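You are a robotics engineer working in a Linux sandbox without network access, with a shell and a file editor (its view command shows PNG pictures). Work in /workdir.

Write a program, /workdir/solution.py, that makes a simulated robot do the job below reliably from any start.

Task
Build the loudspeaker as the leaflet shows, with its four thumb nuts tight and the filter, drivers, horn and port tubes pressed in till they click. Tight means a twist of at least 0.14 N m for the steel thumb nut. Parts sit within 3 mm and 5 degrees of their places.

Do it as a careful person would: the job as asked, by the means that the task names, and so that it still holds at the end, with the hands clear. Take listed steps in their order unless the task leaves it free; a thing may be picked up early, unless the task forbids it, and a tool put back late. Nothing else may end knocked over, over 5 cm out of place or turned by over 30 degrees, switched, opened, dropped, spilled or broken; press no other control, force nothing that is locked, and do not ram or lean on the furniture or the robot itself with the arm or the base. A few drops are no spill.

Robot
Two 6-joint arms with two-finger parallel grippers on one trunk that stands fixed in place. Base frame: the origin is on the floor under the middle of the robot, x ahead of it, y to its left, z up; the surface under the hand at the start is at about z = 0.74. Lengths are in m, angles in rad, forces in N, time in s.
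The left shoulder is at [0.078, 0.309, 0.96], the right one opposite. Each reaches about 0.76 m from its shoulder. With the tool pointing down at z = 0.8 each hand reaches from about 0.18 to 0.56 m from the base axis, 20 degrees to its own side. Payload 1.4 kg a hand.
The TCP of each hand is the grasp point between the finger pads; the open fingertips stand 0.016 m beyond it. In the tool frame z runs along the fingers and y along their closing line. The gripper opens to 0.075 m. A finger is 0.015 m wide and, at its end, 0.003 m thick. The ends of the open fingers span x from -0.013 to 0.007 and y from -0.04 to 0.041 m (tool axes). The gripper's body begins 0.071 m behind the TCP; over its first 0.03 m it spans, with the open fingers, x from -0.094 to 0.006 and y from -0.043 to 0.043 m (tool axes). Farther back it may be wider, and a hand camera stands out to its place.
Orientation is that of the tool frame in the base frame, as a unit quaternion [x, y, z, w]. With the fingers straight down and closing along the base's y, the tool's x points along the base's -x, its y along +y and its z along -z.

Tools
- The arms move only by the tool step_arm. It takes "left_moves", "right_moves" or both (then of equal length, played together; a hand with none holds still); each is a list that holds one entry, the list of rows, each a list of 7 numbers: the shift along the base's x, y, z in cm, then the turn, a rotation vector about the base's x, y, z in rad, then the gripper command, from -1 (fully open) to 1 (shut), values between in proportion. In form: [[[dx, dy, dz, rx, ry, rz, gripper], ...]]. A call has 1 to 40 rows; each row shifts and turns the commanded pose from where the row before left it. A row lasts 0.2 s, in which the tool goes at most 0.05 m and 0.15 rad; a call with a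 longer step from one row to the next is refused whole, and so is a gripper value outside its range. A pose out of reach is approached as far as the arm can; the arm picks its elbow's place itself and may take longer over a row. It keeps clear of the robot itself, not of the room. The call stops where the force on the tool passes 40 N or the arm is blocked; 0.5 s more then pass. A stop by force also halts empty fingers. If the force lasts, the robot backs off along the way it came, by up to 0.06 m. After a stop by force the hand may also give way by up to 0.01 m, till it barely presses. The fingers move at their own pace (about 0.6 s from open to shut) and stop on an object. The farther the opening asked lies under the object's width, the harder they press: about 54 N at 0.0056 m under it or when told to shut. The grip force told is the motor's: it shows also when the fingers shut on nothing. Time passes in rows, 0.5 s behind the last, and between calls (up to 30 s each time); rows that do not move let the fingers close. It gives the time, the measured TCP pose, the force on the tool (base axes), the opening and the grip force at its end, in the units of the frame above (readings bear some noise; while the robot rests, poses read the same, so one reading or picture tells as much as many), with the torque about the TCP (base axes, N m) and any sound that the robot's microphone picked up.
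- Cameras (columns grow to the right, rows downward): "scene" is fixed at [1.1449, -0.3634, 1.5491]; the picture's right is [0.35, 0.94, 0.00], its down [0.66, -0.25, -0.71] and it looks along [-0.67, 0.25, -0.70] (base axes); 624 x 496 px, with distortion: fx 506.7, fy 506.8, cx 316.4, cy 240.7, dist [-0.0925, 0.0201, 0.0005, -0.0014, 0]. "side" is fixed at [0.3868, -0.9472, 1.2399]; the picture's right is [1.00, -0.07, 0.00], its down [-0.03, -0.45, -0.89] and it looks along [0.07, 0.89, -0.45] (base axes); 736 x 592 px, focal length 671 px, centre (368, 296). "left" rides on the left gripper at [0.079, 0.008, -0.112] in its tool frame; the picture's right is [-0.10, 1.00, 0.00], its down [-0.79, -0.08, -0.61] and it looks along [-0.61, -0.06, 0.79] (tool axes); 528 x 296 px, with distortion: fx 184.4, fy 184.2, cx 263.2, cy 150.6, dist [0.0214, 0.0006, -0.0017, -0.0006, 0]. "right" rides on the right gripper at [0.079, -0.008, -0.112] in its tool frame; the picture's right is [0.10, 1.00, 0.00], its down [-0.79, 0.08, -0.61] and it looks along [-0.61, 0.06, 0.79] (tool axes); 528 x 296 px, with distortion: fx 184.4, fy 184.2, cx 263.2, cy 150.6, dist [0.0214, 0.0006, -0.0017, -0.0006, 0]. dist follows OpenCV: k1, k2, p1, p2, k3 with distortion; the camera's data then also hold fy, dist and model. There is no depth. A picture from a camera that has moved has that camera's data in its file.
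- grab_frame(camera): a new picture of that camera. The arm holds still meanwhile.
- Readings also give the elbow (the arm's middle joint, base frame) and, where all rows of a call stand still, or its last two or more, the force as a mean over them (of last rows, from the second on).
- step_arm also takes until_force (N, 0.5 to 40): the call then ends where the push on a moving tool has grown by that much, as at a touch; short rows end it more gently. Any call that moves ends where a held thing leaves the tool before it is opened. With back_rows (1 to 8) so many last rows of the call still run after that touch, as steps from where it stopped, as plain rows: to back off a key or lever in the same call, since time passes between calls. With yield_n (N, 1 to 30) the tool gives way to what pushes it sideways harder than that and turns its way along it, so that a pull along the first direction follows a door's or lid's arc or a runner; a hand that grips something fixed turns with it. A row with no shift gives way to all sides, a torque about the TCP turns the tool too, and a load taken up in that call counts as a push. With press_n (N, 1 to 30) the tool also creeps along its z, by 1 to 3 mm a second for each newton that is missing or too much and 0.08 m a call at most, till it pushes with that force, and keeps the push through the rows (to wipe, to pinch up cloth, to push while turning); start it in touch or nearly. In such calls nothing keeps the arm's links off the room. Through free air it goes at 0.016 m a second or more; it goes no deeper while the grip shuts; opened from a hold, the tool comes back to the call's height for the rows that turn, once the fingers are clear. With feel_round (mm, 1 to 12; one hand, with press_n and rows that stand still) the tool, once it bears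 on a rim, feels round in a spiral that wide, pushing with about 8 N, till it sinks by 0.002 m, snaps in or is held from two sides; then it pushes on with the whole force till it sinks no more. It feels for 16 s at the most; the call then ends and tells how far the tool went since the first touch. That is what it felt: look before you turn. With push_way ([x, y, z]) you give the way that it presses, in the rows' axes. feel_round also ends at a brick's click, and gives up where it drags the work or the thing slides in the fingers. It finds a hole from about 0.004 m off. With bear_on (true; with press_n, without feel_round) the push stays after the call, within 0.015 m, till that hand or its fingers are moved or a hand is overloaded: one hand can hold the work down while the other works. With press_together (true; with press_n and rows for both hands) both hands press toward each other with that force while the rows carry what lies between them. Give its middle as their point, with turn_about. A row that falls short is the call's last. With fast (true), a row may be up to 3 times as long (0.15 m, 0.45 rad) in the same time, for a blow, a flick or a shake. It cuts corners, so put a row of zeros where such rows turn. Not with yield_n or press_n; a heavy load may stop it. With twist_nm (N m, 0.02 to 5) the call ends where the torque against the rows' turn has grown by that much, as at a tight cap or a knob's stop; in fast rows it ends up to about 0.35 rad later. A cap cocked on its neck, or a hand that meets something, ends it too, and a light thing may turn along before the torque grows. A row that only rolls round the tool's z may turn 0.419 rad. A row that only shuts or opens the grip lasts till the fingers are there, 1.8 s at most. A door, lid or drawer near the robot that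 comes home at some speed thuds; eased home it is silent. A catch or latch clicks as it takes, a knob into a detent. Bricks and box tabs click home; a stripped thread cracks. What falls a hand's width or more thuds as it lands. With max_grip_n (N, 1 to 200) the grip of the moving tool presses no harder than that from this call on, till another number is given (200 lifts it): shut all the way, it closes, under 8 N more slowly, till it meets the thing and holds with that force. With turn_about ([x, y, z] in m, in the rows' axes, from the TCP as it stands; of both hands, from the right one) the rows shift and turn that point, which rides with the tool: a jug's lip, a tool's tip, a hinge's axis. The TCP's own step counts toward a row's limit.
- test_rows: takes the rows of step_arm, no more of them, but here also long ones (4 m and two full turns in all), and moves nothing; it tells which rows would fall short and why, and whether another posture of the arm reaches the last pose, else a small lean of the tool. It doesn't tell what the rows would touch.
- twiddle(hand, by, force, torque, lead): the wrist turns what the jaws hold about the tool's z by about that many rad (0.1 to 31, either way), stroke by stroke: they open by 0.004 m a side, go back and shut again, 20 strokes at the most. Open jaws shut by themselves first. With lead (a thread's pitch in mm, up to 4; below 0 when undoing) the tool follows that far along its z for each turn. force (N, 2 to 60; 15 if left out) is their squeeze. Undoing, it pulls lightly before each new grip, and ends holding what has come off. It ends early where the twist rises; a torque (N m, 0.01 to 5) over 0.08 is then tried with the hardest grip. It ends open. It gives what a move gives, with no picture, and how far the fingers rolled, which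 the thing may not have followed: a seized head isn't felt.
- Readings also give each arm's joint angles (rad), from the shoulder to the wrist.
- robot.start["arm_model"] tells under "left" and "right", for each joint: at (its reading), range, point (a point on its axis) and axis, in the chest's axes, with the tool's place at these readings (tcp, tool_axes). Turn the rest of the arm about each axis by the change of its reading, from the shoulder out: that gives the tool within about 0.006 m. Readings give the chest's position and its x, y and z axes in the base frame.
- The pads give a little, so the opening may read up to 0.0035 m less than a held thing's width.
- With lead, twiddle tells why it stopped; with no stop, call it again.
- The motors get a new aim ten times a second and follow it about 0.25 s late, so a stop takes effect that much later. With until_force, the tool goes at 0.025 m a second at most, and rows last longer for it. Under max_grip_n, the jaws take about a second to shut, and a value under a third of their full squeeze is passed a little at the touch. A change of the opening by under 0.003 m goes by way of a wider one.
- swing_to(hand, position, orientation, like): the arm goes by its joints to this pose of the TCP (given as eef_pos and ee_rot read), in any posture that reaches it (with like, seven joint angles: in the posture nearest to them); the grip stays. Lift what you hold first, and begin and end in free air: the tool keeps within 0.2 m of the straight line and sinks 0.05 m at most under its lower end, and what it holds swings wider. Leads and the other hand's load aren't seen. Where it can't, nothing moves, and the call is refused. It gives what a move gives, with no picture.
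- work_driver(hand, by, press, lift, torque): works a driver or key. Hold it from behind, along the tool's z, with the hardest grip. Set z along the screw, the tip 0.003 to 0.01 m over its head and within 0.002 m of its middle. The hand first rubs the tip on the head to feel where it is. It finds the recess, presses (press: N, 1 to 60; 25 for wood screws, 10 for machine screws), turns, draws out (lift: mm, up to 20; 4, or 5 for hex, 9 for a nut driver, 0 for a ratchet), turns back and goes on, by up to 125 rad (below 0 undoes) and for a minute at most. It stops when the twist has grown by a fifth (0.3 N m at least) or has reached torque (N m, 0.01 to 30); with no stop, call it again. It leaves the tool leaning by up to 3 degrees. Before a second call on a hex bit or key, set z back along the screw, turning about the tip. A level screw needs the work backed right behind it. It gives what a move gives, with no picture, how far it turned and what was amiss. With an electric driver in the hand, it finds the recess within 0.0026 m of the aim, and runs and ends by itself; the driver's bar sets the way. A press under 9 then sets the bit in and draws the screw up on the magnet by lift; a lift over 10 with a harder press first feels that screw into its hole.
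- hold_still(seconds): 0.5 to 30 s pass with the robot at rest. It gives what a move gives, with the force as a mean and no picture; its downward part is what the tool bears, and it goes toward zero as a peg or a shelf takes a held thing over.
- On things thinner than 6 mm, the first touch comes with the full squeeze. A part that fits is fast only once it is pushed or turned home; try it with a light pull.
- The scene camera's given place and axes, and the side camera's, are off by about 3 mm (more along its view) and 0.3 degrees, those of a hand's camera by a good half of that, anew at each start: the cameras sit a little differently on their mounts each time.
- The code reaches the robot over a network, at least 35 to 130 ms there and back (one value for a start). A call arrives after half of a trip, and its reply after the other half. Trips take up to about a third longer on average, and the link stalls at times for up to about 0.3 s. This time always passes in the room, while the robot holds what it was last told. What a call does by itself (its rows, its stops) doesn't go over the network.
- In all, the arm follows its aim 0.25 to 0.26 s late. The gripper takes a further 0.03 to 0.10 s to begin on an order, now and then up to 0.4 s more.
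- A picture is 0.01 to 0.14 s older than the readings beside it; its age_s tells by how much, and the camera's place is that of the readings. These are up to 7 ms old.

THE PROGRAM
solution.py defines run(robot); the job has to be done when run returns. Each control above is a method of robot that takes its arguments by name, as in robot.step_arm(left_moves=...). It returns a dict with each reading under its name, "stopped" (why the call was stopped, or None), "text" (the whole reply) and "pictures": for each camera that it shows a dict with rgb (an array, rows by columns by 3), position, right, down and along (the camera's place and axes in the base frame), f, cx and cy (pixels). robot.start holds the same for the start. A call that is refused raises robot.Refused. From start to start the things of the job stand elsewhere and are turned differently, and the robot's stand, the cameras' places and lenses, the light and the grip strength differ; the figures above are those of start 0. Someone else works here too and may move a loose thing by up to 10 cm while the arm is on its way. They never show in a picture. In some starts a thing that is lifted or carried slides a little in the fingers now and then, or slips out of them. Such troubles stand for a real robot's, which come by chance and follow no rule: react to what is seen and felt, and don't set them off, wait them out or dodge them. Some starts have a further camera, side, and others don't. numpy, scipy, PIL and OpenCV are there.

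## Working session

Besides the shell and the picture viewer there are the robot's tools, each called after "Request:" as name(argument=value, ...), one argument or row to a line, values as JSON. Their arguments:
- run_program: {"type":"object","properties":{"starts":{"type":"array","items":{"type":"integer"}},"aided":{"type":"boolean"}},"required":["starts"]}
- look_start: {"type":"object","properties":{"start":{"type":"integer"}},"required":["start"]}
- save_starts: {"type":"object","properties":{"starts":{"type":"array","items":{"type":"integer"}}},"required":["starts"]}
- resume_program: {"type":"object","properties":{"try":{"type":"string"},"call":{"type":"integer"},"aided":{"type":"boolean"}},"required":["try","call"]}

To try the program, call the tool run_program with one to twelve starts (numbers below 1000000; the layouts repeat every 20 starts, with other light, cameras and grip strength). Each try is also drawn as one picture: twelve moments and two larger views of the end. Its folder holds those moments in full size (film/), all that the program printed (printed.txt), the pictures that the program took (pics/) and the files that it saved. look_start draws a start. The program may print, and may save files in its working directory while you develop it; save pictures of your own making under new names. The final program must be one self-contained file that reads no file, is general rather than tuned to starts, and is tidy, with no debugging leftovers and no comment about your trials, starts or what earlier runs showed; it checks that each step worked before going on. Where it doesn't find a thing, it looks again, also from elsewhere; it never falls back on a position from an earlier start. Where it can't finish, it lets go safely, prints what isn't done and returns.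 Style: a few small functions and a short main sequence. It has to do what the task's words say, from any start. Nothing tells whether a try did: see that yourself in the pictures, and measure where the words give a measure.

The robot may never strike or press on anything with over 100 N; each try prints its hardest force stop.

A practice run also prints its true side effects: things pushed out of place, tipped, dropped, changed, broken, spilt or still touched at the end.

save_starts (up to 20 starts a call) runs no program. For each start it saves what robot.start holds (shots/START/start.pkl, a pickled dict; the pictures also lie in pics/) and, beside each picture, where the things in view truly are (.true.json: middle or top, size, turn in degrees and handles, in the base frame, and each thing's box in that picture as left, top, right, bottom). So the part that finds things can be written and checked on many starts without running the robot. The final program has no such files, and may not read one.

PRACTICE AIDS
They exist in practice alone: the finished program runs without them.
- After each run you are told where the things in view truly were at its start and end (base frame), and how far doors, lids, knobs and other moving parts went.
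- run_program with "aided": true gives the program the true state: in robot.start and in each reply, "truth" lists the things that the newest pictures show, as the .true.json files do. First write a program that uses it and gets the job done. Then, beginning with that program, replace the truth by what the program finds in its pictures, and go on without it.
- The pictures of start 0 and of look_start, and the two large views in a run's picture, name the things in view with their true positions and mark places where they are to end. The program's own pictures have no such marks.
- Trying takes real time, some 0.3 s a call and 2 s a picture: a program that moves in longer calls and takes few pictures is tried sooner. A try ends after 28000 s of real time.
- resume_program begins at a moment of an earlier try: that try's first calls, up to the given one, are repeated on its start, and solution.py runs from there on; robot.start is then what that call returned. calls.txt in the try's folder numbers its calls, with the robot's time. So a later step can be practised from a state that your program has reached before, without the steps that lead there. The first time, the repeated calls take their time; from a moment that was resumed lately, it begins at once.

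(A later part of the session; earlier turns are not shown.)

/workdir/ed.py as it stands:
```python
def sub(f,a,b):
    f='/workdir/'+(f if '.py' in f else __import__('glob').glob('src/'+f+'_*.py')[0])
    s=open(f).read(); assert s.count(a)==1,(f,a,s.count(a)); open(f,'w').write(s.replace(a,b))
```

Request:
run_program(
  starts=[79,70,80,71,78,75,64,77],
  aided=true,
)

```text
start 79: the program ran to its end; ended at 3765 s after 1572 calls; force stops 0; side effects: none; picture: runs/019_start79/film.png
truly, at the start (base frame, m): plywood speaker cabinet middle [0.563, -0.069, 0.787], turned -95.0 degrees; plywood brace middle [0.623, -0.405, 0.78], turned -90.0 degrees; felt pad middle [0.563, -0.368, 0.758], turned -90.0 degrees; plywood brace middle [0.67, -0.405, 0.78], turned -90.0 degrees; felt pad middle [0.487, -0.368, 0.758], turned -90.0 degrees; speaker baffle middle [0.383, -0.08, 0.768], turned -90.0 degrees; filter module middle [0.525, -0.469, 0.761], turned -90.0 degrees; steel thumb nut middle [0.419, -0.333, 0.754], turned -90.0 degrees; steel thumb nut middle [0.419, -0.381, 0.754], turned -90.0 degrees; steel thumb nut middle [0.419, -0.429, 0.754], turned -90.0 degrees; steel thumb nut middle [0.419, -0.477, 0.754], turned -90.0 degrees; cone driver middle [0.45, 0.205, 0.77], turned -90.0 degrees; cone driver middle [0.45, 0.295, 0.77], turned -90.0 degrees; cone driver middle [0.545, 0.205, 0.77], turned -90.0 degrees; cone driver middle [0.545, 0.295, 0.77], turned -90.0 degrees; treble horn middle [0.645, 0.25, 0.77], turned -90.0 degrees
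truly, at the end (base frame, m): plywood speaker cabinet middle [0.562, -0.07, 0.787], turned -95.0 degrees; plywood brace middle [0.565, -0.038, 0.784], turned -5.0 degrees; felt pad middle [0.554, -0.177, 0.762], turned 85.0 degrees; plywood brace middle [0.559, -0.102, 0.784], turned -5.0 degrees; felt pad middle [0.574, 0.036, 0.762], turned 84.0 degrees; speaker baffle middle [0.562, -0.071, 0.822], turned -95.0 degrees; steel thumb nut middle [0.5, -0.247, 0.834], turned 88.0 degrees; steel thumb nut middle [0.623, 0.106, 0.833], turned -24.0 degrees; steel thumb nut middle [0.531, 0.114, 0.833], turned 23.0 degrees; steel thumb nut middle [0.593, -0.254, 0.833], turned -10.0 degrees; cone driver middle [0.45, 0.205, 0.77], turned -90.0 degrees; cone driver middle [0.45, 0.295, 0.77], turned -90.0 degrees; cone driver middle [0.545, 0.205, 0.77], turned -90.0 degrees; cone driver middle [0.545, 0.295, 0.77], turned -90.0 degrees; treble horn middle [0.645, 0.25, 0.77], turned -90.0 degrees; port tube middle [0.645, 0.18, 0.77], turned -90.0 degrees
Trying again: the pad is not where it was.
Trying again: the nut is not in the fingers.
Trying again: the nut does not get tight.
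Trying again: the nut does not get tight.
Trying again: the nut does not get tight.
Trying again: the nut does not get tight.
Trying again: the nut does not get tight.
Trying again: the nut does not get tight.
Stopped: the nut does not get into its place. Not fitted: nut, driver, driver, driver, driver, horn, port, port.

start 70: the program ran to its end; ended at 1838 s after 849 calls; force stops 0; side effects: none; picture: runs/019_start70/film.png
truly, at the start (base frame, m): plywood speaker cabinet middle [0.563, -0.083, 0.787], turned -82.0 degrees; plywood brace middle [0.619, -0.405, 0.78], turned -91.0 degrees; felt pad middle [0.559, -0.367, 0.758], turned -91.0 degrees; plywood brace middle [0.666, -0.405, 0.78], turned -91.0 degrees; felt pad middle [0.483, -0.366, 0.758], turned -91.0 degrees; speaker baffle middle [0.383, -0.08, 0.768], turned -90.0 degrees; filter module middle [0.52, -0.467, 0.761], turned -91.0 degrees; steel thumb nut middle [0.416, -0.33, 0.754], turned -91.0 degrees; steel thumb nut middle [0.415, -0.378, 0.754], turned -91.0 degrees; steel thumb nut middle [0.414, -0.426, 0.754], turned -91.0 degrees; steel thumb nut middle [0.414, -0.474, 0.754], turned -91.0 degrees; cone driver middle [0.467, 0.192, 0.77], turned -87.0 degrees; cone driver middle [0.463, 0.282, 0.77], turned -87.0 degrees; cone driver middle [0.562, 0.196, 0.77], turned -87.0 degrees; cone driver middle [0.558, 0.286, 0.77], turned -87.0 degrees; treble horn middle [0.66, 0.245, 0.77], turned -87.0 degrees
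truly, at the end (base frame, m): plywood speaker cabinet middle [0.561, -0.083, 0.787], turned -82.0 degrees; plywood brace middle [0.556, -0.051, 0.784], turned 8.0 degrees; plywood brace middle [0.565, -0.114, 0.784], turned 8.0 degrees; felt pad middle [0.545, 0.021, 0.762], turned 98.0 degrees; speaker baffle middle [0.562, -0.083, 0.822], turned -82.0 degrees; filter module middle [0.561, -0.083, 0.765], turned -82.0 degrees; steel thumb nut middle [0.541, -0.268, 0.833], turned -40.0 degrees; steel thumb nut middle [0.582, 0.103, 0.833], turned -10.0 degrees; steel thumb nut middle [0.491, 0.09, 0.833], turned 47.0 degrees; steel thumb nut middle [0.632, -0.256, 0.833], turned -50.0 degrees; cone driver middle [0.595, -0.205, 0.814], turned -129.0 degrees; cone driver middle [0.569, -0.019, 0.814], turned -128.0 degrees; cone driver middle [0.587, -0.144, 0.814], turned -158.0 degrees; cone driver middle [0.561, 0.043, 0.814], turned -112.0 degrees; treble horn middle [0.578, -0.081, 0.814], turned -82.0 degrees; port tube middle [0.539, -0.181, 0.814], turned -156.0 degrees
The loudspeaker is built.

start 80: the program ran to its end; ended at 2234 s after 1143 calls; force stops 0; side effects: none; picture: runs/019_start80/film.png
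truly, at the start (base frame, m): plywood speaker cabinet middle [0.557, -0.079, 0.787], turned -94.0 degrees; plywood brace middle [0.623, -0.405, 0.78], turned -90.0 degrees; felt pad middle [0.563, -0.368, 0.758], turned -90.0 degrees; plywood brace middle [0.67, -0.405, 0.78], turned -90.0 degrees; felt pad middle [0.487, -0.368, 0.758], turned -90.0 degrees; speaker baffle middle [0.396, -0.08, 0.768], turned -91.0 degrees; filter module middle [0.525, -0.469, 0.761], turned -90.0 degrees; steel thumb nut middle [0.419, -0.333, 0.754], turned -90.0 degrees; steel thumb nut middle [0.419, -0.381, 0.754], turned -90.0 degrees; steel thumb nut middle [0.419, -0.429, 0.754], turned -90.0 degrees; steel thumb nut middle [0.419, -0.477, 0.754], turned -90.0 degrees; cone driver middle [0.45, 0.205, 0.77], turned -90.0 degrees; cone driver middle [0.45, 0.295, 0.77], turned -90.0 degrees; cone driver middle [0.545, 0.205, 0.77], turned -90.0 degrees; cone driver middle [0.545, 0.295, 0.77], turned -90.0 degrees; treble horn middle [0.645, 0.25, 0.77], turned -90.0 degrees
truly, at the end (base frame, m): plywood speaker cabinet middle [0.558, -0.079, 0.787], turned -94.0 degrees; plywood brace middle [0.56, -0.047, 0.784], turned -4.0 degrees; felt pad middle [0.548, -0.186, 0.762], turned 85.0 degrees; plywood brace middle [0.556, -0.111, 0.784], turned -4.0 degrees; felt pad middle [0.567, 0.028, 0.762], turned 85.0 degrees; speaker baffle middle [0.559, -0.08, 0.822], turned -94.0 degrees; filter module middle [0.558, -0.079, 0.765], turned -94.0 degrees; steel thumb nut middle [0.499, -0.257, 0.833], turned -35.0 degrees; steel thumb nut middle [0.617, 0.098, 0.833], turned -29.0 degrees; steel thumb nut middle [0.525, 0.105, 0.833], turned 47.0 degrees; steel thumb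 nut middle [0.59, -0.263, 0.833], turned -44.0 degrees; cone driver middle [0.565, -0.206, 0.814], turned -125.0 degrees; cone driver middle [0.579, -0.018, 0.814], turned -125.0 degrees; cone driver middle [0.57, -0.144, 0.814], turned -139.0 degrees; cone driver middle [0.584, 0.044, 0.814], turned -110.0 degrees; treble horn middle [0.574, -0.081, 0.814], turned -94.0 degrees
Trying again: the nut is not where it was.
Trying again: the driver does not go in.
The loudspeaker is built.

start 71: the program ran to its end; ended at 2301 s after 1207 calls; force stops 0; side effects: none; picture: runs/019_start71/film.png
truly, at the start (base frame, m): plywood speaker cabinet middle [0.554, -0.075, 0.787], turned -95.0 degrees; plywood brace middle [0.623, -0.405, 0.78], turned -90.0 degrees; felt pad middle [0.563, -0.368, 0.758], turned -90.0 degrees; plywood brace middle [0.67, -0.405, 0.78], turned -90.0 degrees; felt pad middle [0.487, -0.368, 0.758], turned -90.0 degrees; speaker baffle middle [0.38, -0.078, 0.768], turned -89.0 degrees; filter module middle [0.525, -0.469, 0.761], turned -90.0 degrees; steel thumb nut middle [0.419, -0.333, 0.754], turned -90.0 degrees; steel thumb nut middle [0.419, -0.381, 0.754], turned -90.0 degrees; steel thumb nut middle [0.419, -0.429, 0.754], turned -90.0 degrees; steel thumb nut middle [0.419, -0.477, 0.754], turned -90.0 degrees; cone driver middle [0.45, 0.205, 0.77], turned -90.0 degrees; cone driver middle [0.45, 0.295, 0.77], turned -90.0 degrees; cone driver middle [0.545, 0.205, 0.77], turned -90.0 degrees; cone driver middle [0.545, 0.295, 0.77], turned -90.0 degrees; treble horn middle [0.645, 0.25, 0.77], turned -90.0 degrees
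truly, at the end (base frame, m): plywood speaker cabinet middle [0.553, -0.075, 0.787], turned -96.0 degrees; plywood brace middle [0.557, -0.043, 0.784], turned -6.0 degrees; felt pad middle [0.544, -0.179, 0.762], turned 84.0 degrees; plywood brace middle [0.55, -0.106, 0.784], turned -6.0 degrees; felt pad middle [0.566, 0.032, 0.762], turned 84.0 degrees; speaker baffle middle [0.554, -0.075, 0.822], turned -96.0 degrees; filter module middle [0.553, -0.075, 0.765], turned -96.0 degrees; steel thumb nut middle [0.489, -0.25, 0.833], turned -12.0 degrees; steel thumb nut middle [0.617, 0.101, 0.833], turned -31.0 degrees; steel thumb nut middle [0.526, 0.11, 0.833], turned 41.0 degrees; steel thumb nut middle [0.581, -0.259, 0.833], turned -32.0 degrees; cone driver middle [0.557, -0.201, 0.814], turned -129.0 degrees; cone driver middle [0.576, -0.014, 0.814], turned -127.0 degrees; cone driver middle [0.564, -0.139, 0.814], turned -143.0 degrees; cone driver middle [0.582, 0.048, 0.814], turned -112.0 degrees; treble horn middle [0.57, -0.077, 0.814], turned -96.0 degrees
Trying again: the nut does not go in.
Trying again: the driver does not go in.
The loudspeaker is built.

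start 78: the program ran to its end; ended at 1894 s after 913 calls; force stops 0; side effects: none; picture: runs/019_start78/film.png
truly, at the start (base frame, m): plywood speaker cabinet middle [0.559, -0.083, 0.787], turned -97.0 degrees; plywood brace middle [0.623, -0.405, 0.78], turned -90.0 degrees; felt pad middle [0.563, -0.368, 0.758], turned -90.0 degrees; plywood brace middle [0.67, -0.405, 0.78], turned -90.0 degrees; felt pad middle [0.487, -0.368, 0.758], turned -90.0 degrees; speaker baffle middle [0.383, -0.08, 0.768], turned -90.0 degrees; filter module middle [0.525, -0.469, 0.761], turned -90.0 degrees; steel thumb nut middle [0.419, -0.333, 0.754], turned -90.0 degrees; steel thumb nut middle [0.419, -0.381, 0.754], turned -90.0 degrees; steel thumb nut middle [0.419, -0.429, 0.754], turned -90.0 degrees; steel thumb nut middle [0.419, -0.477, 0.754], turned -90.0 degrees; cone driver middle [0.45, 0.205, 0.77], turned -90.0 degrees; cone driver middle [0.45, 0.295, 0.77], turned -90.0 degrees; cone driver middle [0.545, 0.205, 0.77], turned -90.0 degrees; cone driver middle [0.545, 0.295, 0.77], turned -90.0 degrees; treble horn middle [0.645, 0.25, 0.77], turned -90.0 degrees
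truly, at the end (base frame, m): plywood speaker cabinet middle [0.558, -0.084, 0.787], turned -97.0 degrees; plywood brace middle [0.562, -0.052, 0.784], turned -7.0 degrees; felt pad middle [0.544, -0.19, 0.762], turned 83.0 degrees; plywood brace middle [0.554, -0.116, 0.784], turned -7.0 degrees; felt pad middle [0.571, 0.022, 0.762], turned 82.0 degrees; speaker baffle middle [0.559, -0.085, 0.822], turned -97.0 degrees; filter module middle [0.558, -0.084, 0.765], turned -98.0 degrees; steel thumb nut middle [0.49, -0.258, 0.833], turned -12.0 degrees; steel thumb nut middle [0.626, 0.09, 0.833], turned -34.0 degrees; steel thumb nut middle [0.535, 0.101, 0.833], turned 48.0 degrees; steel thumb nut middle [0.581, -0.269, 0.833], turned -26.0 degrees; cone driver middle [0.559, -0.211, 0.814], turned -128.0 degrees; cone driver middle [0.582, -0.024, 0.814], turned -128.0 degrees; cone driver middle [0.566, -0.149, 0.814], turned -143.0 degrees; cone driver middle [0.59, 0.037, 0.814], turned -112.0 degrees; treble horn middle [0.574, -0.087, 0.814], turned -97.0 degrees
Trying again: neither arm can bring the pad to its place.
The loudspeaker is built.

start 75: the program ran to its end; ended at 1811 s after 834 calls; force stops 0; side effects: none; picture: runs/019_start75/film.png
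truly, at the start (base frame, m): plywood speaker cabinet middle [0.556, -0.076, 0.787], turned -83.0 degrees; plywood brace middle [0.623, -0.405, 0.78], turned -90.0 degrees; felt pad middle [0.563, -0.368, 0.758], turned -90.0 degrees; plywood brace middle [0.67, -0.405, 0.78], turned -90.0 degrees; felt pad middle [0.487, -0.368, 0.758], turned -90.0 degrees; speaker baffle middle [0.383, -0.08, 0.768], turned -90.0 degrees; filter module middle [0.525, -0.469, 0.761], turned -90.0 degrees; steel thumb nut middle [0.419, -0.333, 0.754], turned -90.0 degrees; steel thumb nut middle [0.419, -0.381, 0.754], turned -90.0 degrees; steel thumb nut middle [0.419, -0.429, 0.754], turned -90.0 degrees; steel thumb nut middle [0.419, -0.477, 0.754], turned -90.0 degrees; cone driver middle [0.45, 0.205, 0.77], turned -90.0 degrees; cone driver middle [0.45, 0.295, 0.77], turned -90.0 degrees; cone driver middle [0.545, 0.205, 0.77], turned -90.0 degrees; cone driver middle [0.545, 0.295, 0.77], turned -90.0 degrees; treble horn middle [0.645, 0.25, 0.77], turned -90.0 degrees
truly, at the end (base frame, m): plywood speaker cabinet middle [0.556, -0.077, 0.787], turned -84.0 degrees; plywood brace middle [0.552, -0.045, 0.784], turned 7.0 degrees; felt pad middle [0.569, -0.182, 0.762], turned 97.0 degrees; plywood brace middle [0.56, -0.109, 0.784], turned 7.0 degrees; felt pad middle [0.542, 0.028, 0.762], turned 97.0 degrees; speaker baffle middle [0.557, -0.077, 0.822], turned -84.0 degrees; filter module middle [0.556, -0.077, 0.765], turned -84.0 degrees; steel thumb nut middle [0.531, -0.262, 0.833], turned -10.0 degrees; steel thumb nut middle [0.581, 0.108, 0.833], turned -13.0 degrees; steel thumb nut middle [0.49, 0.098, 0.835], turned 111.0 degrees; steel thumb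 nut middle [0.622, -0.251, 0.833], turned -64.0 degrees; cone driver middle [0.587, -0.199, 0.814], turned -129.0 degrees; cone driver middle [0.566, -0.013, 0.814], turned -129.0 degrees; cone driver middle [0.58, -0.138, 0.814], turned -160.0 degrees; cone driver middle [0.559, 0.049, 0.814], turned -115.0 degrees; treble horn middle [0.573, -0.075, 0.814], turned -83.0 degrees
Trying again: the nut is not where it was.
The loudspeaker is built.

start 64: the program ran to its end; ended at 1781 s after 820 calls; force stops 0; side effects: none; picture: runs/019_start64/film.png
truly, at the start (base frame, m): plywood speaker cabinet middle [0.559, -0.07, 0.787], turned -85.0 degrees; plywood brace middle [0.623, -0.405, 0.78], turned -90.0 degrees; felt pad middle [0.563, -0.368, 0.758], turned -90.0 degrees; plywood brace middle [0.67, -0.405, 0.78], turned -90.0 degrees; felt pad middle [0.487, -0.368, 0.758], turned -90.0 degrees; speaker baffle middle [0.384, -0.089, 0.768], turned -89.0 degrees; filter module middle [0.525, -0.469, 0.761], turned -90.0 degrees; steel thumb nut middle [0.419, -0.333, 0.754], turned -90.0 degrees; steel thumb nut middle [0.419, -0.381, 0.754], turned -90.0 degrees; steel thumb nut middle [0.419, -0.429, 0.754], turned -90.0 degrees; steel thumb nut middle [0.419, -0.477, 0.754], turned -90.0 degrees; cone driver middle [0.45, 0.205, 0.77], turned -90.0 degrees; cone driver middle [0.45, 0.295, 0.77], turned -90.0 degrees; cone driver middle [0.545, 0.205, 0.77], turned -90.0 degrees; cone driver middle [0.545, 0.295, 0.77], turned -90.0 degrees; treble horn middle [0.645, 0.25, 0.77], turned -90.0 degrees
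truly, at the end (base frame, m): plywood speaker cabinet middle [0.562, -0.071, 0.787], turned -86.0 degrees; plywood brace middle [0.56, -0.039, 0.784], turned 4.0 degrees; felt pad middle [0.571, -0.177, 0.762], turned 94.0 degrees; plywood brace middle [0.564, -0.103, 0.784], turned 4.0 degrees; felt pad middle [0.555, 0.035, 0.762], turned 94.0 degrees; speaker baffle middle [0.563, -0.071, 0.822], turned -86.0 degrees; steel thumb nut middle [0.53, -0.255, 0.833], turned -21.0 degrees; steel thumb nut middle [0.594, 0.113, 0.833], turned -12.0 degrees; steel thumb nut middle [0.502, 0.106, 0.836], turned -179.0 degrees; steel thumb nut middle [0.622, -0.248, 0.833], turned -66.0 degrees; cone driver middle [0.588, -0.194, 0.814], turned -132.0 degrees; cone driver middle [0.574, -0.007, 0.814], turned -116.0 degrees; cone driver middle [0.583, -0.133, 0.814], turned -161.0 degrees; cone driver middle [0.569, 0.055, 0.814], turned -117.0 degrees; treble horn middle [0.578, -0.07, 0.814], turned -175.0 degrees; port tube middle [0.534, -0.167, 0.814], turned -151.0 degrees
The loudspeaker is built.

start 77: the program ran to its end; ended at 2134 s after 1122 calls; force stops 0; side effects: none; picture: runs/019_start77/film.png
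truly, at the start (base frame, m): plywood speaker cabinet middle [0.553, -0.076, 0.787], turned -92.0 degrees; plywood brace middle [0.623, -0.405, 0.78], turned -90.0 degrees; felt pad middle [0.563, -0.368, 0.758], turned -90.0 degrees; plywood brace middle [0.67, -0.405, 0.78], turned -90.0 degrees; felt pad middle [0.487, -0.368, 0.758], turned -90.0 degrees; speaker baffle middle [0.381, -0.076, 0.768], turned -90.0 degrees; filter module middle [0.525, -0.469, 0.761], turned -90.0 degrees; steel thumb nut middle [0.419, -0.333, 0.754], turned -90.0 degrees; steel thumb nut middle [0.419, -0.381, 0.754], turned -90.0 degrees; steel thumb nut middle [0.419, -0.429, 0.754], turned -90.0 degrees; steel thumb nut middle [0.419, -0.477, 0.754], turned -90.0 degrees; cone driver middle [0.45, 0.205, 0.77], turned -90.0 degrees; cone driver middle [0.45, 0.295, 0.77], turned -90.0 degrees; cone driver middle [0.545, 0.205, 0.77], turned -90.0 degrees; cone driver middle [0.545, 0.295, 0.77], turned -90.0 degrees; treble horn middle [0.645, 0.25, 0.77], turned -90.0 degrees
truly, at the end (base frame, m): plywood speaker cabinet middle [0.552, -0.076, 0.787], turned -93.0 degrees; plywood brace middle [0.554, -0.044, 0.784], turned -3.0 degrees; felt pad middle [0.547, -0.183, 0.762], turned 88.0 degrees; plywood brace middle [0.55, -0.108, 0.784], turned -3.0 degrees; felt pad middle [0.558, 0.029, 0.762], turned 87.0 degrees; speaker baffle middle [0.552, -0.076, 0.822], turned -93.0 degrees; filter module middle [0.552, -0.076, 0.765], turned -94.0 degrees; steel thumb nut middle [0.496, -0.254, 0.834], turned 32.0 degrees; steel thumb nut middle [0.608, 0.102, 0.833], turned 4.0 degrees; steel thumb nut middle [0.516, 0.107, 0.833], turned 32.0 degrees; steel thumb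 nut middle [0.588, -0.259, 0.833], turned -31.0 degrees; cone driver middle [0.561, -0.202, 0.814], turned -128.0 degrees; cone driver middle [0.571, -0.014, 0.814], turned -124.0 degrees; cone driver middle [0.564, -0.14, 0.814], turned -138.0 degrees; cone driver middle [0.575, 0.047, 0.814], turned -124.0 degrees; treble horn middle [0.568, -0.077, 0.814], turned -93.0 degrees
Trying again: the driver does not go in.
The loudspeaker is built.
```

```bash
cd /workdir
awk '/checkpoint 8/,/checkpoint 9/' runs/019_start64/log.txt | cut -c1-330 | sed -E 's/\| stopped in row.*//' | tail -42
```

```text
== checkpoint 8 at call 413 t=930.8
#413 t=930 TAKE nut right worth 0.99 lean 12 drop 0 [420.1 -427.7 748.1]
  #416 look r 0.83/353  [-0.2 -0.2 -0.5 -0.1 0.0 -0.1] nut 0.79/41
  #418 look r 0.82/277  [-0.3 -0.0 -0.3 0.1 -0.0 -0.1] nut 0.73/43
  #420 taken [-0.2 -0.6 -0.2] w20.5 F[1.8 0.6 -0.1] Mz0.05 tilt 0
  #423 look r 0.86/190  [-0.4 -0.2 0.0 -0.1 -0.0 -0.0] 
  #423 lined [0.2 -0.0 26.3] cab [-126.2 -106.6 -52.6] T[-127.3 -107.7 -53.0 5.0 0.0]
  #424 let go at [-126.3 -106.2 -79.0] T[-126.3 -107.8 -79.0 5.0 0.0] w20.5 F[-4.3 -5.2 1.5] Mz-0.01
  #427 look r 0.86/427  [-0.0 0.1 0.1 -0.1 -0.2 0.1] nut 0.86/37
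#427 t=956 TAKE nut left worth 0.99 lean 12 drop 0 [382.5 -8.8 748.0]
  #430 look l 0.81/205  [-0.4 -0.8 -0.3 -0.0 -0.1 -0.2] nut 0.76/41
  #432 look l 0.82/138  [0.4 0.4 0.3 0.1 -0.0 0.1] nut 0.78/42
  #434 taken [-0.3 -0.3 -0.0] w20.5 F[-0.9 1.9 -0.3] Mz-0.01 tilt 0
  #437 look l 0.81/541  [0.2 -0.8 -0.2 0.0 0.1 -0.1] cab 0.85/251
  #437 held 0.80/26 [-1.7 0.3 -0.6 0.1 -5.5 -0.0] vs grasp [0.0 0.0 0.0]
  #439 look l 0.83/545  [-0.0 -0.2 -0.9 0.1 0.1 0.1] cab 0.85/249
  #439 held 0.79/26 [-0.0 -0.0 0.6 0.0 0.6 -0.0] vs grasp [-0.0 0.6 0.6]
  #439 lined [-0.1 -0.7 13.4] cab [0.6 -0.4 13.4] T[0.4 -1.4 12.0 -6.0 5.0]
    #440 r0.5 f0.5 [-0.4 1.2 5.2] T[-0.5 -0.3 6.0 7.0 0.0] w20.5 F[1.8 -0.5 0.5] Mz0.07
    #441 stroke 0.0 [-0.7 -0.3 -0.5 0.0 0.1 -0.2] w20.3 F[-2.7 1.6 0.8] Mz0.04 true z 832 yaw -6
    #445 stroke 0.5 [-0.3 -1.1 -1.3 0.4 0.3 0.0] w20.2 F[1.3 -0.4 3.1] Mz0.06 true z 832 yaw 174
  #449 t=1026.5 step_arm {'twist_nm': 0.22} stopped=stopped in row 21 (left hand): the torque grew by the amount asked; the commanded pose is now the measured one 
    #449 stroke 1.0 [-0.8 -0.3 -1.4 0.6 0.2 40.7] w20.2 F[0.2 0.0 0.8] Mz-0.04 true z 832 yaw 33
  #453 t=1034.6 step_arm {'twist_nm': 0.22} stopped=stopped in row 3 (left hand): the torque grew by the amount asked; the commanded pose is now the measured one 
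    #453 stroke 1.4 [-1.6 -2.8 -2.0 -0.2 -0.0 177.9] w20.6 F[-3.5 2.2 -1.1] Mz-0.08 true z 832 yaw 30
    #457 stroke 1.4 [0.4 1.2 -1.1 0.5 -0.4 0.3] w20.7 F[-3.1 1.4 0.0] Mz0.07 true z 831 yaw -150
    #461 stroke 1.9 [-1.1 -1.6 -1.5 -0.2 -0.1 0.1] w20.3 F[-10.7 4.8 -1.0] Mz0.01 true z 831 yaw 29
  #465 t=1069.6 step_arm {'twist_nm': 0.22} stopped=stopped in row 3 (left hand): the torque grew by the amount asked; the commanded pose is now the measured one 
    #465 stroke 2.4 [-1.1 -2.9 0.1 -0.1 -0.1 178.9] w20.2 F[-0.1 0.1 0.0] Mz-0.07 true z 831 yaw 27
    #469 stroke 2.4 [0.1 0.2 -0.0 0.6 0.2 0.2] w20.2 F[-5.5 1.9 0.0] Mz0.04 true z 830 yaw -154
    #473 stroke 2.9 [-0.1 -1.1 -0.4 0.4 0.1 -0.2] w20.1 F[8.0 -2.8 0.6] Mz0.08 true z 830 yaw 25
  #477 t=1110.8 step_arm {'twist_nm': 0.22} stopped=stopped in row 16 (left hand): the torque grew by the amount asked; the commanded pose is now the measured one 
    #477 stroke 3.4 [-1.6 0.2 -0.7 0.6 -0.0 77.6] w20.5 F[-0.7 0.3 -0.3] Mz-0.06 true z 829 yaw -78
  #481 t=1118.1 step_arm {'twist_nm': 0.22} stopped=stopped in row 5 (left hand): the torque grew by the amount asked; the commanded pose is now the measured one 
    #481 stroke 3.7 [-1.3 -2.5 -0.8 -0.3 -0.2 169.4] w20.7 F[-0.1 -0.1 -3.5] Mz-0.05 true z 829 yaw -89
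  #481 let go at [0.7 1.5 2.2] T[-0.5 -0.3 2.0 -3.0 0.0] w20.7 F[-0.1 -0.1 -3.5] Mz-0.05
  #484 look l 0.82/676  [0.2 0.0 0.3 -0.0 0.0 0.0] 
#484 t=1121 SET nut seen [-0.1 0.4 2.1 -38.8] T[-0.5 -0.3 2.0 -3.0 0.0] fast
== checkpoint 9 at call 484 t=1121.0
```

```bash
cd /workdir && for s in 70 71 75 77 78 80 64; do awk '/checkpoint 6/,/checkpoint 10/' runs/019_start$s/log.txt | grep -E "stroke|SET nut" | grep -B3 "SET nut" | grep -v "^--" | awk '{ if ($2=="stroke") {gsub(/\]/,"",$9); printf "%s %s left%s %s z%s | ", $1,$3,$9,$14,$17} else print $10,$11,$12,$13}'; done; grep -h "stopped=" runs/019_start*/log.txt | sed -E 's/.*step_arm//; s/row [0-9]+ \(\w+ hand\)//; s/\|.*//' | sort | uniq -c | sort -rn | head
```

```text
#270 6.2 left2.0 Mz0.32 z827 | #274 6.7 left40.6 Mz-0.06 z827 | #278 7.1 left178.5 Mz-0.21 z827 | T[0.3 -0.4 0.0 -3.0
#401 5.9 left2.2 Mz0.46 z827 | #405 6.2 left39.5 Mz-0.16 z827 | #410 6.3 left99.2 Mz-0.11 z827 | T[0.7 0.3 0.0 -3.0
#506 5.4 left0.1 Mz0.07 z827 | #510 5.9 left123.5 Mz-0.11 z827 | #514 6.1 left177.9 Mz-0.31 z827 | T[0.8 0.1 0.0 -7.0
#637 5.7 left0.2 Mz0.08 z827 | #641 6.0 left43.1 Mz-0.24 z827 | #645 6.1 left77.3 Mz-0.23 z827 | T[0.2 -0.2 0.0 2.0
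#293 5.2 left-0.0 Mz0.00 z827 | #297 5.7 left93.9 Mz-0.11 z827 | #301 5.9 left122.7 Mz-0.08 z827 | T[-1.4 0.2 0.0 7.0
#488 6.4 left1.8 Mz0.24 z827 | #492 6.6 left8.5 Mz-0.09 z827 | #497 6.7 left5.6 Mz-0.08 z827 | T[1.4 -0.2 0.0 3.0
#605 5.5 left-0.2 Mz-0.01 z827 | #609 5.9 left94.8 Mz-0.15 z827 | #613 6.1 left139.5 Mz-0.19 z827 | T[-1.2 0.1 0.0 1.0
#777 5.6 left-0.1 Mz0.10 z827 | #781 6.0 left122.7 Mz-0.21 z827 | #785 6.1 left139.1 Mz-0.23 z827 | T[0.1 0.8 0.0 4.0
#272 5.2 left0.4 Mz0.01 z827 | #276 5.7 left31.7 Mz-0.12 z827 | #280 6.1 left179.2 Mz-0.22 z827 | T[0.8 -0.3 0.0 -2.0
#400 6.0 left3.3 Mz0.65 z827 | #404 6.3 left95.0 Mz-0.13 z827 | #408 6.3 left99.7 Mz-0.20 z827 | T[-0.8 0.3 0.0 -4.0
#498 4.3 left0.0 Mz0.00 z828 | #502 4.8 left160.0 Mz-0.06 z828 | #507 4.9 left173.1 Mz-0.08 z828 | T[-1.5 -1.1 1.0 0.0
#622 6.1 left1.8 Mz0.24 z827 | #626 6.3 left98.9 Mz-0.41 z827 | #630 6.3 left100.7 Mz-0.07 z827 | T[-0.7 0.1 0.0 4.0
#309 5.4 left-0.0 Mz0.03 z827 | #313 5.9 left172.4 Mz-0.04 z827 | #317 5.9 left163.2 Mz-0.11 z827 | T[1.4 -0.6 0.0 6.0
#461 5.8 left-0.0 Mz0.13 z827 | #465 6.0 left49.8 Mz-0.11 z827 | #469 6.1 left78.7 Mz-0.15 z827 | T[-0.4 -0.4 0.0 7.0
#576 5.9 left4.2 Mz0.83 z827 | #580 6.3 left178.6 Mz-0.26 z827 | #584 6.3 left179.7 Mz-0.30 z827 | T[-1.5 -0.2 0.0 5.0
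#705 5.6 left0.5 Mz-0.01 z827 | #709 5.9 left118.6 Mz-0.06 z827 | #713 5.9 left88.5 Mz-0.11 z827 | T[0.5 0.2 0.0 2.0
#274 5.4 left0.2 Mz0.06 z827 | #278 5.9 left119.5 Mz-0.10 z827 | #282 6.0 left176.9 Mz-0.29 z827 | T[-0.3 0.0 0.0 -6.0
#465 6.3 left2.1 Mz0.45 z827 | #469 6.5 left58.8 Mz-0.30 z827 | #473 6.5 left59.8 Mz-0.18 z827 | T[-0.7 -0.1 0.0 2.0
#591 5.6 left0.5 Mz0.03 z827 | #595 6.0 left136.0 Mz-0.17 z827 | #599 6.0 left131.7 Mz-0.22 z827 | T[-0.5 0.7 0.0 -5.0
#689 5.4 left0.5 Mz0.04 z827 | #693 5.8 left42.5 Mz-0.13 z827 | #698 6.1 left133.1 Mz-0.08 z827 | T[-0.6 0.2 0.0 -4.0
#288 5.6 left3.7 Mz0.60 z827 | #292 6.1 left179.2 Mz-0.09 z827 | #296 6.1 left179.5 Mz-0.21 z827 | T[0.6 -0.6 0.0 -2.0
#484 6.0 left3.2 Mz0.57 z827 | #488 6.2 left47.0 Mz-0.15 z827 | #492 6.2 left60.6 Mz-0.22 z827 | T[0.5 -0.3 0.0 4.0
#602 5.3 left-0.2 Mz0.05 z827 | #606 5.7 left25.2 Mz-0.08 z827 | #611 6.0 left133.1 Mz-0.12 z827 | T[0.2 0.2 0.0 5.0
#716 5.7 left0.7 Mz0.15 z827 | #720 6.1 left119.0 Mz-0.18 z827 | #724 6.1 left117.7 Mz-0.19 z827 | T[-1.2 -0.3 0.0 5.0
#263 5.4 left0.5 Mz0.02 z827 | #267 5.9 left115.8 Mz-0.11 z827 | #272 6.1 left168.2 Mz-0.20 z827 | T[-1.9 0.5 0.0 3.0
#400 6.4 left3.2 Mz0.57 z827 | #406 6.6 left32.7 Mz-0.07 z827 | #410 6.8 left99.7 Mz-0.06 z827 | T[-0.2 0.2 0.0 -2.0
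#473 2.9 left-0.2 Mz0.08 z830 | #477 3.4 left77.6 Mz-0.06 z829 | #481 3.7 left169.4 Mz-0.05 z829 | T[-0.5 -0.3 2.0 -3.0
#600 6.6 left2.0 Mz0.25 z827 | #604 6.9 left1.9 Mz-0.04 z827 | #608 7.1 left1.7 Mz-0.02 z827 | T[1.5 0.2 0.0 5.0
    212  {} stopped=None 
    193  {'twist_nm': 0.22} stopped=stopped in : the torque grew by the amount asked; the commanded pose is now the measured one 
     23  {'max_grip_n': 200} stopped=None 
     10  {'twist_nm': 0.22} stopped=stopped in : the held thing left the tool; the commanded pose is now the measured one 
      1  {} stopped=stopped in : the arm was blocked (hand on something outside); the commanded pose is now the measured one 
```

```bash
cd /workdir && awk '/checkpoint 9/,0' runs/019_start79/log.txt | cut -c1-250 | sed -E 's/\| stopped in row.*//; s/; the commanded pose.*//' | head -75 | tail -55
```

```text
  #621 held 0.76/24 [0.4 -0.0 0.5 0.0 -0.8 -0.0] vs grasp [-0.2 -0.3 -0.8]
  #623 look r 0.79/400  [-0.1 -1.4 -0.3 -0.0 0.1 -0.2] cab 0.81/296
  #623 held 0.77/24 [-0.0 0.0 -0.0 -0.0 -0.2 0.0] vs grasp [-0.2 -0.3 -1.0]
  #624 lined [0.4 -0.1 10.0] cab [0.2 0.4 10.0] T[1.7 2.5 8.0 6.0 2.0]
    #625 r0.5 f0.5 [0.2 0.8 9.3] T[1.7 2.5 8.0 6.0 2.0] w20.5 F[4.3 -0.8 2.7] Mz0.04
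    #626 r2.0 f1.5 [0.2 1.0 9.0] T[1.7 2.5 8.0 6.0 1.0] w20.5 F[6.0 -0.9 2.4] Mz0.00
    #627 r2.7 f1.5 [0.1 1.6 9.3] T[1.7 2.5 8.0 6.0 1.0] w20.5 F[6.1 -2.0 3.3] Mz0.06
    #628 r3.6 f1.5 [-0.4 3.4 9.1] T[1.6 4.5 8.0 6.0 1.0] w20.5 F[3.5 -0.3 2.0] Mz0.01
    #629 r4.9 f1.5 [-0.4 1.7 9.1] T[1.7 2.5 8.0 6.0 1.0] w20.5 F[5.4 -1.2 2.5] Mz0.03
    #630 r6.6 f1.5 [3.5 4.4 9.2] T[5.5 5.8 8.0 6.0 1.0] w20.5 F[4.4 -1.1 2.4] Mz0.00
    #631 r9.0 f1.5 [-3.5 7.9 6.5] T[-1.9 9.2 5.0 6.0 0.0] w20.5 F[9.0 -0.3 1.7] Mz0.01
    #632 r0.5 f0.5 [-2.7 5.7 6.3] T[-1.9 9.2 5.0 7.0 2.0] w20.5 F[-2.7 0.4 -0.6] Mz0.02
    #633 stroke 0.0 [5.8 3.6 -0.8 0.1 -1.6 0.2] w20.5 F[-3.4 -1.4 -0.8] Mz0.01 true z 832 yaw -43
    #637 stroke 0.3 [3.3 -0.4 1.2 -0.5 -0.7 0.1] w20.0 F[-8.5 -2.1 0.0] Mz0.04 true z 824 yaw -162
    #641 stroke 0.7 [0.8 -6.5 0.9 -1.1 -0.4 -0.1] w20.2 F[-4.6 -1.9 0.5] Mz0.04 true z 826 yaw 80
    #645 stroke 1.0 [-13.1 -4.4 0.7 -1.4 3.4 0.3] w21.0 F[-6.5 -1.5 1.9] Mz0.04 true z 831 yaw -41
    #649 stroke 1.3 [-7.4 2.5 -0.2 0.3 2.0 0.8] w20.1 F[-6.1 -0.1 1.2] Mz-0.02 true z 824 yaw -116
    #653 stroke 1.7 [-1.5 1.2 1.2 0.2 0.6 0.4] w18.1 F[-2.5 0.3 0.3] Mz0.01 true z 827 yaw 155
PRINT Trying again: the nut is not in the fingers.
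#657 t=1444 TROUBLE dev.Trouble: the nut is not in the fingers < check_grip < screw_down < set_in < move_part < fit_part
  #657 let go at [-3.5 -7.0 3.5] T[-26.6 -18.1 0.0 -3.0 0.0] w0.0 F[-1.6 0.8 0.5] Mz0.00
  #658 t=1445.1 step_arm {'max_grip_n': 200} stopped=None | heard: thud
  #661 look r 0.79/944  [-0.1 -0.8 0.8 -0.1 -0.0 -0.2] 
  #663 look r 0.84/328  [0.1 -0.3 0.3 0.0 -0.1 -0.1] 
  guess 0.69 [549.0 -297.9 740.0]
#663 t=1451 FOUND nut [549.0 -297.9 740.0] was [577.3 -260.8 830.6] true [560.0 -298.0 740.0 180.0]
#663 t=1451 TAKE nut right worth 0.87 lean 6 drop 0 [549.0 -297.9 740.0]
  #665 look r 0.76/173  [0.1 0.7 -0.5 -0.1 -0.0 0.1] 
  #667 look r 0.70/81  [0.2 0.7 -0.3 -0.2 -0.1 0.0] 
  #669 taken [-0.9 0.2 0.1] w20.3 F[-2.0 0.8 0.3] Mz-0.04 tilt 179
  #672 look r 0.81/185  [0.5 -0.3 -0.2 0.0 -0.0 -0.1] 
  #673 lined [0.5 -0.9 24.3] cab [-228.0 235.1 -55.0] T[-227.4 235.4 -54.0 5.0 179.0]
  #674 let go at [-231.2 233.9 -79.8] T[-231.4 235.0 -79.0 5.0 179.0] w20.3 F[-0.1 -1.0 1.6] Mz0.02
  #677 look r 0.84/366  [-0.0 0.5 -0.0 0.1 -0.2 0.1] nut 0.83/35
#677 t=1477 TAKE nut right worth 0.91 lean 27 drop 0 [370.2 -1.9 748.0]
  #679 look r 0.79/389  [0.3 -0.3 0.0 -0.1 -0.1 -0.1] nut 0.65/40
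  #681 look r 0.81/214  [0.2 0.2 -0.1 0.1 -0.0 -0.1] nut 0.75/40
  #684 taken [-1.3 -1.3 -0.1] w20.1 F[0.6 -1.0 -0.3] Mz0.02 tilt 180
  #687 look r 0.79/421  [-0.0 -0.4 0.4 0.0 0.0 -0.0] cab 0.81/324
  #687 held 0.62/23 [0.1 -0.0 0.1 -0.0 -0.1 0.0] vs grasp [0.1 0.1 -0.1]
  #689 look r 0.79/397  [-0.0 -1.3 0.3 -0.1 -0.0 -0.1] cab 0.81/299
  #689 held 0.76/22 [-0.4 -0.0 -1.7 0.0 9.5 -0.0] vs grasp [0.0 0.0 0.0]
  #690 lined [0.2 0.2 10.1] cab [-0.1 0.3 10.1] T[0.6 4.4 7.0 -6.0 171.0]
    #691 r0.5 f0.5 [-0.9 2.4 9.5] T[-0.4 4.3 7.0 -6.0 170.0] w20.1 F[0.3 -1.2 2.3] Mz0.04
    #692 r2.0 f1.5 [-1.3 1.9 9.6] T[-0.4 4.3 7.0 -6.0 171.0] w20.1 F[2.9 -1.5 2.8] Mz0.06
    #693 r2.7 f1.5 [-1.5 1.4 9.6] T[-0.3 3.3 7.0 -6.0 171.0] w20.1 F[2.7 -0.7 1.8] Mz0.03
    #694 r3.6 f1.5 [-2.3 0.8 9.2] T[-1.2 2.2 7.0 -6.0 171.0] w20.1 F[3.1 -3.0 1.7] Mz0.02
    #695 r4.9 f1.5 [0.0 0.3 9.3] T[0.8 1.4 7.0 -6.0 171.0] w20.1 F[4.7 -1.2 3.1] Mz-0.01
    #696 r6.6 f1.5 [-1.7 -1.8 2.4] T[-1.0 -0.8 0.0 -7.0 172.0] w20.1 F[4.3 -3.7 0.4] Mz0.04
    #697 stroke 0.0 [-3.1 3.5 -5.3 0.0 0.6 0.4] w20.1 F[-5.5 -1.6 -0.8] Mz0.03 true z 829 yaw 20
    #701 stroke 0.3 [0.9 0.8 -0.2 -0.1 0.2 0.1] w20.0 F[-1.2 -0.9 1.9] Mz0.07 true z 827 yaw -102
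    #705 stroke 0.7 [0.1 0.5 1.0 -0.2 0.5 0.3] w20.2 F[-4.5 -1.5 0.2] Mz0.03 true z 827 yaw 141
    #709 stroke 1.0 [0.3 0.7 0.8 -0.2 0.1 0.3] w19.9 F[-3.8 -1.0 0.6] Mz0.08 true z 827 yaw 21
    #713 stroke 1.3 [-0.2 -0.5 0.7 -0.5 -0.0 0.3] w20.3 F[-4.4 -1.2 -0.4] Mz0.05 true z 827 yaw -99
    #717 stroke 1.7 [-0.5 0.1 -0.4 -0.2 0.4 0.1] w19.9 F[-4.7 -0.7 0.4] Mz0.06 true z 827 yaw 141
```

```bash
cd /workdir; ls; wc -l src/*
```

```text
__pycache__
build.py
dev.py
dev_solution.py
dim.pkl
ed.py
events.py
exp.py
f1.txt
f2.txt
feas.py
fing.pkl
fing2.pkl
fr.py
free.pkl
freefit.py
jerr.py
jl.py
kin.py
lag.py
lib_dev.py
mock.py
mock2.py
old
ov.py
pics
poses.pkl
rec.py
replay.py
runs
shapes.py
shots
solution.py
src
start0
t.py
t2.py
tracing.py
v
vis.py
   75 src/a_geometry.py
  226 src/b_shapes.py
  264 src/c_vision.py
  286 src/d_arm.py
  155 src/e_bench.py
  123 src/f_plan.py
  134 src/g_find.py
  285 src/h_steps.py
   35 src/i_main.py
 1583 total
```

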